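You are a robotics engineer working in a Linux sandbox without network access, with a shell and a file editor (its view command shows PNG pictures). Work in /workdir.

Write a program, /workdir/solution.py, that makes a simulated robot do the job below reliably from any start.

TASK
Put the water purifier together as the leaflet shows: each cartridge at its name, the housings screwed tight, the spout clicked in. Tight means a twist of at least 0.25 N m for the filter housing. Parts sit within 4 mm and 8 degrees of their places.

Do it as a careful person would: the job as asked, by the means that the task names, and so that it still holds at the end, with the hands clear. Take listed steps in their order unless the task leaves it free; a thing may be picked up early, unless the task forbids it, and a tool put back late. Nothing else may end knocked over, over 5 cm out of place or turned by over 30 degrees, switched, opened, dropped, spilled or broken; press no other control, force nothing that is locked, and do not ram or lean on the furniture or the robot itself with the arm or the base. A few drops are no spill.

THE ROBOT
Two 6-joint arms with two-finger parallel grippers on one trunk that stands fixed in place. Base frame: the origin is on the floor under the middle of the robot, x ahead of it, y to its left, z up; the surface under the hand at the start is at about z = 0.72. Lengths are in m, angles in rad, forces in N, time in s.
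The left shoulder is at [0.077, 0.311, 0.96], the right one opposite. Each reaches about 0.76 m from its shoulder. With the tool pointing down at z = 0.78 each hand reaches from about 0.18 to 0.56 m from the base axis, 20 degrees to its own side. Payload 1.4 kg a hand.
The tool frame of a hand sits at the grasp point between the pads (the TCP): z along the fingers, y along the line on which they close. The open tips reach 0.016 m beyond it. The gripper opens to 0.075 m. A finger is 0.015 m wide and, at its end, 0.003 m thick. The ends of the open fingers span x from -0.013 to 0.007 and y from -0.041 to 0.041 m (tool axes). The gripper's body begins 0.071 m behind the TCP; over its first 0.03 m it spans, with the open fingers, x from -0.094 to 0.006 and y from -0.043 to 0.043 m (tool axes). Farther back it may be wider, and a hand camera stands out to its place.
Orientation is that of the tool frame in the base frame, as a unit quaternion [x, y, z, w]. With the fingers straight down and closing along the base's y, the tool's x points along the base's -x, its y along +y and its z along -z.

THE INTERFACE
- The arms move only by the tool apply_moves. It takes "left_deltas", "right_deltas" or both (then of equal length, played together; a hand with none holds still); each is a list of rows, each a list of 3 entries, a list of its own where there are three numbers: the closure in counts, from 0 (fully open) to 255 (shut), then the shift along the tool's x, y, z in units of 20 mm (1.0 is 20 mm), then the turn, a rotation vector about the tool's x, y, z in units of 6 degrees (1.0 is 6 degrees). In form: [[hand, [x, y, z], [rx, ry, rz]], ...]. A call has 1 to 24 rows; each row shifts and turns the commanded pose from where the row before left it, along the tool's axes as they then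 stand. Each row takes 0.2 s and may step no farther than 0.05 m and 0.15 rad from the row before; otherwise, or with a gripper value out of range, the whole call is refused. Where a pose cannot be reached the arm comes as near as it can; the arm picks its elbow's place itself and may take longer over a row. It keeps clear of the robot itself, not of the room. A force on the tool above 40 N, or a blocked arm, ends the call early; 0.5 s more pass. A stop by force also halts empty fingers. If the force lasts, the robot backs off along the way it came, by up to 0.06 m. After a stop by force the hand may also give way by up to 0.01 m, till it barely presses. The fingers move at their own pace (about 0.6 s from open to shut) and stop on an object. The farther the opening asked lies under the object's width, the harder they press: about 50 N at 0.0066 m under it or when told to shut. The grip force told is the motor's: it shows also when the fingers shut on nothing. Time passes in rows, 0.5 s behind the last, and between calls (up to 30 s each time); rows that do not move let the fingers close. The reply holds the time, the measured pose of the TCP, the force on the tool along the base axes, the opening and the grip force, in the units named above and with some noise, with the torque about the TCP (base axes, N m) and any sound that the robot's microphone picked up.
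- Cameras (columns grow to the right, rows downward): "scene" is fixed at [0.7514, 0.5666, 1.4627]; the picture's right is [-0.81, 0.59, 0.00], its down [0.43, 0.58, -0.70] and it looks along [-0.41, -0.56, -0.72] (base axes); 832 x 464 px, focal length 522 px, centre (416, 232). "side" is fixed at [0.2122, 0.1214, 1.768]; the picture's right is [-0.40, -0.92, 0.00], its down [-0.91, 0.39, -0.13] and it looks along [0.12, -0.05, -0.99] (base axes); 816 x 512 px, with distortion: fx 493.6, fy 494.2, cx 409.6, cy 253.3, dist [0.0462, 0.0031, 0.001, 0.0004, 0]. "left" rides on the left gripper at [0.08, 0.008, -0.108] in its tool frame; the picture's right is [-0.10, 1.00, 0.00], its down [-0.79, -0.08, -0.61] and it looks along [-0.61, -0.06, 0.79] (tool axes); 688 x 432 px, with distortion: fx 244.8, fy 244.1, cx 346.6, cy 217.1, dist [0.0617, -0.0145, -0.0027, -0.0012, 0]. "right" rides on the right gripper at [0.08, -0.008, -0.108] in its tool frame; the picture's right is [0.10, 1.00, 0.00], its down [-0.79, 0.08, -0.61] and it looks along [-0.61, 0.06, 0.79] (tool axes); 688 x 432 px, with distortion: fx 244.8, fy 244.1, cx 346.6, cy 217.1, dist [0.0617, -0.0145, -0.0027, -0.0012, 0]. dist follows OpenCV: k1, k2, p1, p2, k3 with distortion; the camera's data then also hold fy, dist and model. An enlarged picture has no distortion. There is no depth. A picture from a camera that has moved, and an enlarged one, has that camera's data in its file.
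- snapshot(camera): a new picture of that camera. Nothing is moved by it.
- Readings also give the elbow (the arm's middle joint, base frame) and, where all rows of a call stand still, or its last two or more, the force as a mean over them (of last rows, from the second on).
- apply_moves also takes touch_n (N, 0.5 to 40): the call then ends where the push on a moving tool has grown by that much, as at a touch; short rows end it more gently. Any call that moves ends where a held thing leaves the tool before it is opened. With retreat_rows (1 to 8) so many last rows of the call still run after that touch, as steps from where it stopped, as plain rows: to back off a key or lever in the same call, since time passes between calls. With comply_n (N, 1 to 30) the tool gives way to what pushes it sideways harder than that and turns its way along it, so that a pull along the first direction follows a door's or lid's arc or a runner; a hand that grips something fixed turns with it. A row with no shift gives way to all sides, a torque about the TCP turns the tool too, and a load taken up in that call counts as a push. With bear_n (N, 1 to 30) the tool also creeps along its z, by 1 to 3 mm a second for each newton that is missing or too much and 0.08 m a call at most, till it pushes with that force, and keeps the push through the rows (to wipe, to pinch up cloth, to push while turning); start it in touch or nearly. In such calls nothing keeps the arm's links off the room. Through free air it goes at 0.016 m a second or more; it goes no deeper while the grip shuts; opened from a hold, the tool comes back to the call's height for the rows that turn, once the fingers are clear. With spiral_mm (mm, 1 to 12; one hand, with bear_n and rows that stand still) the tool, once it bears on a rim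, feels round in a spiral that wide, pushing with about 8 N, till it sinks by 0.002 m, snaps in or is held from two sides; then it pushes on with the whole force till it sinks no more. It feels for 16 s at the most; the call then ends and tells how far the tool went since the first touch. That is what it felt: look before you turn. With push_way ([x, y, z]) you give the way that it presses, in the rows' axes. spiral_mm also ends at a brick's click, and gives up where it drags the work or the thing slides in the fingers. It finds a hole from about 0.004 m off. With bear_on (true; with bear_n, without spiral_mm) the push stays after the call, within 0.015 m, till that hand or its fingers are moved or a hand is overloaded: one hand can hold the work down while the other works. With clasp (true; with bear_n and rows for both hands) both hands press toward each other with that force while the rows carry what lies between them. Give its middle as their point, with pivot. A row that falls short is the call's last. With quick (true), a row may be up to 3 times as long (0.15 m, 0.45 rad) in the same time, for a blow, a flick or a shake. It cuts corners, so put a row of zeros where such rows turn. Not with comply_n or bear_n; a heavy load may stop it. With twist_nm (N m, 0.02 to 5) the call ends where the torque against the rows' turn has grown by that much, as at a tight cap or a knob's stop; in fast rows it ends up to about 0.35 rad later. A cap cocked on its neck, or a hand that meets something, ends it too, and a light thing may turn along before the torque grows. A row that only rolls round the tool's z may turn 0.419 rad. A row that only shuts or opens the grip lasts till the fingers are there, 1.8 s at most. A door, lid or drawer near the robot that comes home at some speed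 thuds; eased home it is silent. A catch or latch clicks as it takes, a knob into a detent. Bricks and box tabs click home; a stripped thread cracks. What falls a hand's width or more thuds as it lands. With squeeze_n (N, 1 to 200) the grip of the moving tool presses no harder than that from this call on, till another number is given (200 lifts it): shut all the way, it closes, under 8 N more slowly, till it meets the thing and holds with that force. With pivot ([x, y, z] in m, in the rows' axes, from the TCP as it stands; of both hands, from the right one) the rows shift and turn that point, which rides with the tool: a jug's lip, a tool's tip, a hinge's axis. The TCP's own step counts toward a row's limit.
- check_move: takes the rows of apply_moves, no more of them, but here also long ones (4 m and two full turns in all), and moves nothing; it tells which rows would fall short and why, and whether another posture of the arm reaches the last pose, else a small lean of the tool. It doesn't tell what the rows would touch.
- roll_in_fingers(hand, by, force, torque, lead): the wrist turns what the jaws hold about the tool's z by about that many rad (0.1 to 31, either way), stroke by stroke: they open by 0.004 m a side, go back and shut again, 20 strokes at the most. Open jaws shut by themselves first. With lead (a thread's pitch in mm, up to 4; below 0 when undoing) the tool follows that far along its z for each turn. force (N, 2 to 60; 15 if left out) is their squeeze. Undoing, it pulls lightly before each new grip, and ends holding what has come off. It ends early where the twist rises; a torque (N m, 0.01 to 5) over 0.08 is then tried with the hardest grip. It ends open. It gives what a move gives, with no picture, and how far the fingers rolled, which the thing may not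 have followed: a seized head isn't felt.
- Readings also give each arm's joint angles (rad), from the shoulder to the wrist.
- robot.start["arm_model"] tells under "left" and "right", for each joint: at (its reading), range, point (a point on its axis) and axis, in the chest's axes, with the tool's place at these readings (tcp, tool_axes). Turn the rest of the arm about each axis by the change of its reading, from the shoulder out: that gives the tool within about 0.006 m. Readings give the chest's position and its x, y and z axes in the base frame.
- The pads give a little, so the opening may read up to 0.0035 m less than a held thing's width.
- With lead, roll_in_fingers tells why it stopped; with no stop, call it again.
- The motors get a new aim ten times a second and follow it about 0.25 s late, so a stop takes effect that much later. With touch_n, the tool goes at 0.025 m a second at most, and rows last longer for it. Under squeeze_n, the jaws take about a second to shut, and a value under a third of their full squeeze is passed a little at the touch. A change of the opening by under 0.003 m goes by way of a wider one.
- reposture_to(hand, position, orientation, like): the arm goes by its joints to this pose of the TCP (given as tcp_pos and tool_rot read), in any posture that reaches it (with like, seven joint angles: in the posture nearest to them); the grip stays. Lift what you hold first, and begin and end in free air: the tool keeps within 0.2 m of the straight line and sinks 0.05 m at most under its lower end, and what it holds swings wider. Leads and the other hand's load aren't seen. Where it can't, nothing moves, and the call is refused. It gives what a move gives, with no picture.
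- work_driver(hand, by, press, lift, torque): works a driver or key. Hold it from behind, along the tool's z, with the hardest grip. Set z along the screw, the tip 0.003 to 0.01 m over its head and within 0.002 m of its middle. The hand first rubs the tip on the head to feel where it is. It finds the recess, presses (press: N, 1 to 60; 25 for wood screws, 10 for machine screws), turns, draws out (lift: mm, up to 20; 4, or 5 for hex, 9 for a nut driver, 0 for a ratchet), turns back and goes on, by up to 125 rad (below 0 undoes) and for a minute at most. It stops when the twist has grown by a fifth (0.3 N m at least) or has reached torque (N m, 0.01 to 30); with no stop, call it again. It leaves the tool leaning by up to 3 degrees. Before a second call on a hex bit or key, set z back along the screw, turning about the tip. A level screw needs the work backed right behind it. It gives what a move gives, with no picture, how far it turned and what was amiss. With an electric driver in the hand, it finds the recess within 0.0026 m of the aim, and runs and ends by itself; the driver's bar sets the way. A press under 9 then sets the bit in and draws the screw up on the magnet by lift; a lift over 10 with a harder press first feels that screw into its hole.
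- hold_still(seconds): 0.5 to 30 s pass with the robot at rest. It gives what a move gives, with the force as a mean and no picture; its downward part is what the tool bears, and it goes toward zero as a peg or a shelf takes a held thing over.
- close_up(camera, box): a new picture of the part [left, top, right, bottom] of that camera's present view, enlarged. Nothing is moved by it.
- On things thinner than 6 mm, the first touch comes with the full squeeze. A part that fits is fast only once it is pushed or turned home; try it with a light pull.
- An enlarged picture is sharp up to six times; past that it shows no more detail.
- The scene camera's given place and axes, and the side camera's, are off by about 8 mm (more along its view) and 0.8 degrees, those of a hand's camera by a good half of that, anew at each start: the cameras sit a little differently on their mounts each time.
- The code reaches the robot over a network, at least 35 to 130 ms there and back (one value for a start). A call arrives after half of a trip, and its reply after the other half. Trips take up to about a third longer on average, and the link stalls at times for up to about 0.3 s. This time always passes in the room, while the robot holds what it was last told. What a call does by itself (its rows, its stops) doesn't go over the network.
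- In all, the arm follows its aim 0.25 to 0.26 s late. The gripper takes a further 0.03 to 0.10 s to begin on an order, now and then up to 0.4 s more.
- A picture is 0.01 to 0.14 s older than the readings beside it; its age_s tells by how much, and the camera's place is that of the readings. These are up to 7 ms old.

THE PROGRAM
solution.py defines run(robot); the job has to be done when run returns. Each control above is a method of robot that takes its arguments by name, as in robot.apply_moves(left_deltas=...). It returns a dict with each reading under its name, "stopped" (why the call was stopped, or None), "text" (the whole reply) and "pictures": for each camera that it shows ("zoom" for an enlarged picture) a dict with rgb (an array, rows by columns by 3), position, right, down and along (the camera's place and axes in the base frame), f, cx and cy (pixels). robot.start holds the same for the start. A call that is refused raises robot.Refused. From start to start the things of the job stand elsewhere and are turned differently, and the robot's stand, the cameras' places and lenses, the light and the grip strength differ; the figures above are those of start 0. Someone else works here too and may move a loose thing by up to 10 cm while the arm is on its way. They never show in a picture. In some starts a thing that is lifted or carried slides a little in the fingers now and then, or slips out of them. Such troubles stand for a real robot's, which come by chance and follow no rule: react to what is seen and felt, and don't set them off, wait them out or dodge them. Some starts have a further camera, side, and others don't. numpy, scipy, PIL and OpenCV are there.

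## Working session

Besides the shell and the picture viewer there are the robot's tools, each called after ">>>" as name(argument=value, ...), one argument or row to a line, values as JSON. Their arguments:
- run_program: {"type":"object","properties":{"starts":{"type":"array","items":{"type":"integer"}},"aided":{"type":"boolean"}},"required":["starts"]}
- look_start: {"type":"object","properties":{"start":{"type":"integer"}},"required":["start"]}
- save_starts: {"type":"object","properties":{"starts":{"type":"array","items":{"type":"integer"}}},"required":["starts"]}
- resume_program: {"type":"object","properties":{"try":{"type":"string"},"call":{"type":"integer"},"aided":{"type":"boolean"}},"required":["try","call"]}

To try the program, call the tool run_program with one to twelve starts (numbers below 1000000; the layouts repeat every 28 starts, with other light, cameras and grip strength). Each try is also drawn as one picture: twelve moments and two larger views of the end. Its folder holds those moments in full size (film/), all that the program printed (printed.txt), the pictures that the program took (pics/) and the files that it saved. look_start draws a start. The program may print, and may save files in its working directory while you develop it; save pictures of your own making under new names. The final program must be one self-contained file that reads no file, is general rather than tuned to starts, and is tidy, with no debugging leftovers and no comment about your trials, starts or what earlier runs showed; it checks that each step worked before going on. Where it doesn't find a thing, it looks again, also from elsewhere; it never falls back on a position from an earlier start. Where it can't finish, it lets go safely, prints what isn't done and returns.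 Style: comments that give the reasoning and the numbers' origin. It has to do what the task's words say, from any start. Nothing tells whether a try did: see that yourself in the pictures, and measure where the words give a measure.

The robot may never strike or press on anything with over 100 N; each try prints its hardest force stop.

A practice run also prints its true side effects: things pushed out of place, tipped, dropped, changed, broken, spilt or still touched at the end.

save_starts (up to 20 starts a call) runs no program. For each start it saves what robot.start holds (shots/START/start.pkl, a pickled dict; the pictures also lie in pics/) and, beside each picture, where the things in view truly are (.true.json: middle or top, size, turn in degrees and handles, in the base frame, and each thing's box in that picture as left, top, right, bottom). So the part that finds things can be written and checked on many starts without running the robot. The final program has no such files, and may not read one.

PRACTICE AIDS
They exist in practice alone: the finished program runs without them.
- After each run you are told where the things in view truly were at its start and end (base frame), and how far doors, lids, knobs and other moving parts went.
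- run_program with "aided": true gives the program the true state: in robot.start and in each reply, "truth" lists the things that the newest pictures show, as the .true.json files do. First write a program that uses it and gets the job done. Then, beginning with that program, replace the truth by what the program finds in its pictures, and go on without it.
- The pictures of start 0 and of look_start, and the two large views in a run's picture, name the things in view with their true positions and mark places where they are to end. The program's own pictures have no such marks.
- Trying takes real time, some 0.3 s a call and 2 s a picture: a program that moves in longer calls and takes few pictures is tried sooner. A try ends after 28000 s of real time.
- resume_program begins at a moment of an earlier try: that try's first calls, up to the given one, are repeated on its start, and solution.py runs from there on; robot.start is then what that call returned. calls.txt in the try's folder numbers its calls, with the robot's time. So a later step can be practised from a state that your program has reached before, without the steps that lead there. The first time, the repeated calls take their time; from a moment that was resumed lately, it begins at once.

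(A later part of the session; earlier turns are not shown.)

```bash
cd /workdir; wc -l src/*.py exp/*.py tools/*.py; cat src/00_head.py src/10_arm.py
```

```text
   120 src/00_head.py
   251 src/10_arm.py
   365 src/20_shapes.py
   194 src/30_view.py
   175 src/40_map.py
   166 src/50_find.py
    97 src/60_room.py
    63 src/70_parts.py
   156 src/80_eyes.py
   107 src/82_hands.py
   213 src/84_survey.py
   145 exp/common.py
    18 exp/e1.py
    36 exp/e2.py
    33 exp/e3.py
    22 exp/e4.py
    27 exp/e5.py
    24 exp/g5.py
    46 exp/g6.py
    15 exp/g7.py
    44 exp/lib0.py
    98 exp/lib1.py
    15 exp/p1.py
    22 exp/p2.py
    15 exp/p3.py
     6 exp/p4.py
    12 exp/p5.py
    20 exp/p6.py
    82 exp/p7.py
    22 exp/s1.py
     9 exp/s2.py
    67 tools/basefit.py
    25 tools/cols.py
    17 tools/data.py
    23 tools/dev.py
    35 tools/efit.py
    54 tools/fing.py
     9 tools/g1.py
    29 tools/g2.py
    18 tools/g3.py
    51 tools/g4.py
    36 tools/geo.py
    59 tools/harness.py
    26 tools/kin0.py
    26 tools/maps.py
     9 tools/mkcal.py
    13 tools/mos.py
    36 tools/off.py
    41 tools/replay.py
    16 tools/stiff.py
    35 tools/sv.py
    28 tools/t_base.py
     8 tools/truth.py
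    10 tools/turns.py
  3289 total
"""Put the water purifier together: seal rings, cartridges, end plugs, housings, spout."""
import copy
import functools
import heapq
import itertools
import math

import cv2
import numpy as np

X, Y, Z = np.eye(3)
TABLE = 0.72


class Trouble(Exception):
    """A step did not work out; the text says which."""


# ---------------------------------------------------------------- geometry
# A pose is a 4 x 4 matrix; most helpers also take stacks of them. Lengths are in m, angles in rad.

def turn(vector):
    return cv2.Rodrigues(np.asarray(vector, float))[0]


def turn_vector(rot):
    sine = np.array([rot[2, 1] - rot[1, 2], rot[0, 2] - rot[2, 0], rot[1, 0] - rot[0, 1]]) / 2
    size, cosine = length(sine), (rot[0, 0] + rot[1, 1] + rot[2, 2] - 1) / 2
    if size < 1e-6:
        return sine if cosine > 0 else cv2.Rodrigues(np.array(rot[:3, :3]))[0].ravel()
    return sine * math.atan2(size, cosine) / size


def about(axis, angle):
    first, second = (axis + 1) % 3, (axis + 2) % 3
    rot = np.zeros(np.shape(angle) + (3, 3))
    rot[..., axis, axis] = 1
    rot[..., first, first] = rot[..., second, second] = np.cos(angle)
    rot[..., second, first] = np.sin(angle)
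    rot[..., first, second] = -rot[..., second, first]
    return rot


about_x, about_y, about_z = (functools.partial(about, axis) for axis in range(3))


def pose(rot=np.eye(3), at=(0, 0, 0)):
    out = np.zeros(np.broadcast_shapes(rot.shape[:-2], np.shape(at)[:-1]) + (4, 4))
    out[..., :3, :3], out[..., :3, 3], out[..., 3, 3] = rot, at, 1
    return out


def upright(x, y, z, yaw=0.0):
    return pose(about_z(yaw), [x, y, z])


def inverse(frame):
    rot = frame[..., :3, :3].swapaxes(-1, -2)
    return pose(rot, -(rot @ frame[..., :3, 3:])[..., 0])


def carry(frame, points):
    points, shift = np.asarray(points, float), frame[..., :3, 3]
    if frame.ndim > 2 and points.ndim > 1:
        shift = shift[..., None, :]
    return points @ frame[..., :3, :3].swapaxes(-1, -2) + shift


def shifted(frame, by):
    return pose(frame[..., :3, :3], frame[..., :3, 3] + by)


def about_axis(point, frame, angles):
    """The frame turned about the upright line through a point."""
    return pose(at=point) @ pose(about_z(angles)) @ shifted(frame, -point)


def nudged(frame, step):
    """The frame turned about its own origin by step[:3] and shifted by step[3:]."""
    return pose(turn(step[:3]) @ frame[:3, :3], frame[:3, 3] + step[3:])


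def difference(a, b):
    """The step that takes b to a."""
    return np.concatenate([turn_vector(a[:3, :3] @ b[:3, :3].T), a[:3, 3] - b[:3, 3]])


def length(vector):
    return math.sqrt(vector @ vector)


def unit(vectors):
    vectors = np.asarray(vectors, float)
    return vectors / (np.linalg.norm(vectors, axis=-1, keepdims=True) + 1e-12)


def cross(a, b):
    """Cross product along the last axis; much faster than numpy's on small arrays."""
    return a[..., [1, 2, 0]] * b[..., [2, 0, 1]] - a[..., [2, 0, 1]] * b[..., [1, 2, 0]]


def heading(vector):
    return math.atan2(vector[1], vector[0])


def wrapped(angle):
    return (angle + math.pi) % (2 * math.pi) - math.pi


def swing(start, end):
    """The smallest rotation that takes one unit vector to another."""
    axis = cross(start, end)
    return turn(unit(axis) * math.atan2(length(axis), start @ end))


def hand_axes(yaw, tilt=0.0):
    """Fingers down, then tilted towards the heading yaw; the camera is on the side behind them."""
    return about_z(yaw) @ about_y(np.negative(tilt)) @ np.diag([-1.0, 1.0, -1.0])


# ---------------------------------------------------------------- the arms
# Link lengths and joint ranges are those of robot.start["arm_model"]. The joints are: swing,
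# shoulder, elbow, wrist pitch, wrist yaw, roll (the third of the seven readings is a dummy).

SIDE = {"left": 1, "right": -1}
LOW = np.array([-2.583, -1.536, 0.035, -1.536, 0.035, -2.059])
HIGH = np.array([3.019, 2.059, 3.054, 1.536, 3.107, 2.059])
UPPER_ARM, FOREARM, WRIST_LINK = 0.264, np.array([0.245, 0, 0.06]), 0.074
WRIST_TO_TCP = np.array([0.044, 0, 0.1663])
TOOL_AT_REST = about_y(math.pi / 2)
# A joint acts as a spring (N m/rad, from its lag under a known load) with dry friction: it comes
# to rest about this far (rad) behind its aim.
STIFFNESS = np.array([80.0, 80, 80, 10, 10, 10])
FRICTION_LAG = np.array([0.006, 0.027, 0.019, 0.019, 0.015, 0.014])
FULL_OPENING = 0.075


def shoulder(side):
    return np.array([0.06, 0.3 * side, 0.96])


def forward(side, q):
    """Tool pose, and a point on and the direction of each joint's axis."""
    q = np.moveaxis(q, -1, 0)
    swung, pitch = about_z(-side * q[0]), q[1] + q[2] - math.pi / 2
    top = shoulder(side) + 0.02 * swung[..., 0]
    elbow = top + (swung @ about_y(q[1]))[..., 2] * UPPER_ARM
    cuff = elbow + swung @ about_y(pitch) @ FOREARM
    bent = swung @ about_y(pitch + q[3])
    wrist = cuff + WRIST_LINK * bent[..., 0]
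    turned = bent @ about_z(side * (q[4] - math.pi / 2))
    rot = turned @ about_x(-side * q[5]) @ TOOL_AT_REST
    across = swung[..., 1]
    return (pose(rot, wrist + rot @ WRIST_TO_TCP),
            np.stack([top - 0.02 * swung[..., 0], top, elbow, cuff, wrist, wrist], -2),
            np.stack([-side * swung[..., 2], across, across, across, side * bent[..., 2], -side * turned[..., 0]], -2))


def backward(side, tool):
    """Joint angles for a tool pose with the elbow up; a pose too far away gives a straight elbow."""
    x, y, z = np.moveaxis(carry(tool, -WRIST_TO_TCP) - shoulder(side), -1, 0)
    swung = np.arctan2(y, x)
    local = about_z(-swung) @ tool[..., :3, :3] @ TOOL_AT_REST.T
    yaw = np.arcsin(np.clip(local[..., 1, 0], -1, 1))
    pitch, roll = np.arctan2(-local[..., 2, 0], local[..., 0, 0]), np.arctan2(-local[..., 1, 2], local[..., 1, 1])
    out, up = np.hypot(x, y) - 0.02 - WRIST_LINK * np.cos(pitch), z + WRIST_LINK * np.sin(pitch)
    fore = length(FOREARM)
    bend = np.arccos(np.clip((out * out + up * up - UPPER_ARM ** 2 - fore ** 2) / (2 * UPPER_ARM * fore), -1, 1))
    lift = np.arctan2(out, up) - np.arctan2(fore * np.sin(bend), UPPER_ARM + fore * np.cos(bend))
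    elbow = bend + math.atan2(FOREARM[2], FOREARM[0])
    return np.stack([-side * swung, lift, elbow, pitch - lift - elbow + math.pi / 2,
                     math.pi / 2 + side * yaw, -side * roll], -1)


def jacobian(side, q, point=None):
    """Turn (rows 0 to 2) and shift (rows 3 to 5) of a point on the tool for each joint."""
    tool, origins, axes = forward(side, q)
    point = tool[:3, 3] if point is None else point
    return np.vstack([axes.T, cross(axes, point - origins).T])


def leeway(q):
    """Distance (rad) to the nearest joint limit; a nearly straight elbow counts as one."""
    return np.minimum(np.minimum(q - LOW, HIGH - q).min(-1), q[..., 2] - 0.45)


class Arm:
    """Moves one arm by joint angles, leading each joint by its friction lag."""

    def __init__(self, link, name):
        self.link, self.name, self.side = link, name, SIDE[name]
        self.closure = 0
        self.aim = self.q
        self.lag_up, self.lag_down = FRICTION_LAG.copy(), -FRICTION_LAG
        self.pulse_boost = np.zeros((2, 6))

    def reading(self, what):
        return self.link.readings[self.name + "_" + what]

    @property
    def opening(self):
        return self.reading("opening")

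    @property
    def q(self):
        """The joint readings have three decimals, the TCP four: refine the one by the other."""
        q = np.delete(self.reading("joint angles"), 2)
        shift = jacobian(self.side, q)[3:]
        error = self.reading("tcp_pos") - forward(self.side, q)[0][:3, 3]
        return q + shift.T @ np.linalg.solve(shift @ shift.T + 0.03 * np.eye(3), error)

    def slack(self):
        """Offset of the aim at which friction holds a joint equally well both ways."""
        return (self.lag_up + self.lag_down) / 2

    def rows(self, aims):
        rows, here = [], forward(self.side, self.aim)[0]
        for aim in aims:
            there = forward(self.side, aim)[0]
            step = inverse(here) @ there
            rows.append([self.closure, (step[:3, 3] / 0.02).tolist(), (turn_vector(step) / math.radians(6)).tolist()])
            here = there
        return rows

    def stride(self, a, b):
        step = difference(forward(self.side, a)[0], forward(self.side, b)[0])
        return length(step[3:]), length(step[:3])

    def lead(self, path, pace, force=None):
        """Aims, one a row, that take the joints along the path and make the tool exert the force."""
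        here = self.q
        dense = []
        for a, b in zip([here] + list(path), path):
            far, turned = self.stride(a, b)
            count = max(1, math.ceil(max(far / pace, turned / min(0.12, 5 * pace), np.abs(b - a).max() / 0.2)))
            dense += [a + (b - a) * (k + 1) / count for k in range(count)]
        if pace > 0.01:
            # Ease out, so that inertia does not carry the joints past their usual lag.
            before = dense[-2] if len(dense) > 1 else here
            dense[-1:] = [before + (dense[-1] - before) * share for share in (0.55, 0.85, 1)]
        half = (self.lag_up - self.lag_down) / 2
        way = np.clip((self.aim - here - self.slack()) / half, -0.5, 0.5)
        aims, last = [], self.aim
        for k, q in enumerate(dense):
            ahead = dense[min(k + 3, len(dense) - 1)] - (dense[k - 1] if k else here)
            way = np.where(np.abs(ahead) > 0.0015, np.sign(ahead), way)
            aim = q + self.slack() + way * half
            if force is not None:
                aim = aim + jacobian(self.side, q)[3:].T @ force / STIFFNESS
            aims += self.ramp(last, aim)
            last = aims[-1]
        return aims

    def ramp(self, start, aim):
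        """Aims from start to aim that keep within the 0.05 m and 0.15 rad of a row."""
        aim = np.clip(aim, LOW + 0.005, HIGH - 0.005)
        for count in itertools.count(1):
            aims = [start + (aim - start) * (k + 1) / count for k in range(count)]
            if all(far < 0.049 and turned < 0.147 for far, turned in map(self.stride, [start] + aims, aims)):
                return aims

    def follow(self, path, pace=0.036, force=None, rest=1):
        """Go through a list of joint vectors, at most pace (m) a row."""
        start = self.q
        aims = self.lead(path, pace, force)
        self.link.play({self: aims + aims[-1:] * rest})
        if force is None and rest:
            self.learn_lag(path[-1] - (path[-2] if len(path) > 1 else start))

    def learn_lag(self, last_step):
        """Friction differs between arms, so follow the lag of joints that have just slid."""
        lag = self.aim - self.q
        for known, way in ((self.lag_up, 1), (self.lag_down, -1)):
            slid = (way * last_step > 0.02) & (np.abs(lag - known) < 0.012)
            known[slid] += 0.3 * (lag - known)[slid]

    def settle(self, goal, point, way, tolerance, tries=8):
        """Bring a point in the tool frame onto the line along way on which the joints goal have it.

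        Under a steady aim a joint breaks loose with a jump of 5 to 10 mrad, some mm at the tool. A
        pulse of one row moves it by as little as 1 mrad and leaves no tension behind. The wrist
        answers pulses most evenly, so it does the last millimetres alone.
        """
        sideways = np.eye(3) - np.outer(way, way)
        for _ in range(tries):
            q = self.q
            effect = jacobian(self.side, q, carry(forward(self.side, q)[0], point))
            turned, error = np.split(effect @ (goal - q), 2)
            off = length(sideways @ error)
            if abs(error @ way) > 0.002 or length(turned) > 0.035 or off > 0.005:
                step = np.where(np.abs(goal - q) > 0.003, goal - q, 0)
            elif off > tolerance:
                wrist, step = sideways @ effect[3:, 3:5], np.zeros(6)
                step[3:5] = np.linalg.solve(wrist.T @ wrist + 0.001 * np.eye(2), wrist.T @ error)
                step[np.abs(step) < min(0.001, np.abs(step).max() / 2)] = 0
            else:
                return
            if np.abs(step).max() > 0.02:
                self.follow([q + step], rest=2)
            else:
                self.pulse(np.clip(step, -0.01, 0.01))

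    def pulse(self, step):
        q, way = self.q, np.sign(step)
        half, which = (self.lag_up - self.lag_down) / 2, ((way > 0).astype(int), np.arange(6))
        size = half * (1.55 + self.pulse_boost[which]) + 2.2 * np.abs(step)
        rest = q + self.slack()
        self.link.play({self: [rest + way * size, rest + 0.5 * step]}, quick=True)
        note("pulse", self.name, (step * 1e4).round().astype(int).tolist(), ((self.q - q) * 1e4).round().astype(int).tolist(), (size * 1e4).round().astype(int).tolist())
        short = (np.abs(step) - way * (self.q - q)) * np.abs(way)
        self.pulse_boost[which] = np.clip(self.pulse_boost[which] + np.clip(short / half, -0.25, 0.25), -0.4, 1.0)

    def relax(self):
        """Take the tension out of the joints without moving them."""
        self.link.play({self: self.ramp(self.aim, self.q + self.slack())})

    def ask_opening(self, opening):
        """The fingers go to this opening during the next move."""
        self.closure = int(round(255 * (1 - min(opening, FULL_OPENING) / FULL_OPENING)))

    def set_opening(self, opening, squeeze=200):
        self.ask_opening(opening)
        self.link.play({self: [self.aim] * 2}, squeeze_n=squeeze)

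    def resync(self):
        """After a call that ended early the aim is unknown; reposture_to sets it absolutely."""
        q = self.q
        tool = forward(self.side, q)[0]
        vector = turn_vector(tool)
        angle = length(vector)
        self.link.call("reposture_to", hand=self.name, position=tool[:3, 3].tolist(),
                       orientation=[*(unit(vector) * math.sin(angle / 2)), math.cos(angle / 2)],
                       like=np.insert(q, 2, 0).tolist())
        self.aim = q


class Stopped(Trouble):
    """A move ended before its last row."""


class Link:
    """The connection to the robot and its newest readings."""

    def __init__(self, robot):
        self.robot, self.readings = robot, robot.start

    def call(self, name, **arguments):
        reply = getattr(self.robot, name)(**arguments)
        if "time_s" in reply:
            self.readings = reply
        return reply

    def play(self, aims, **options):
        """Play a list of aims for one arm or for both."""
        count = max(map(len, aims.values()))
        aims = {arm: own + own[-1:] * (count - len(own)) for arm, own in aims.items()}
        for first in range(0, count, 24):
            part = {arm: own[first:first + 24] for arm, own in aims.items()}
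            reply = self.call("apply_moves", **{arm.name + "_deltas": arm.rows(own) for arm, own in part.items()},
                              **options)
            for arm, own in part.items():
                arm.aim = own[-1]
            if reply["stopped"] or "out of reach" in reply["text"]:
                for arm in part:
                    if "commanded pose is now the measured one" in reply["text"]:
                        arm.aim = arm.q
                    else:
                        arm.resync()
                raise Stopped(reply["stopped"] or "a pose was out of reach")
```

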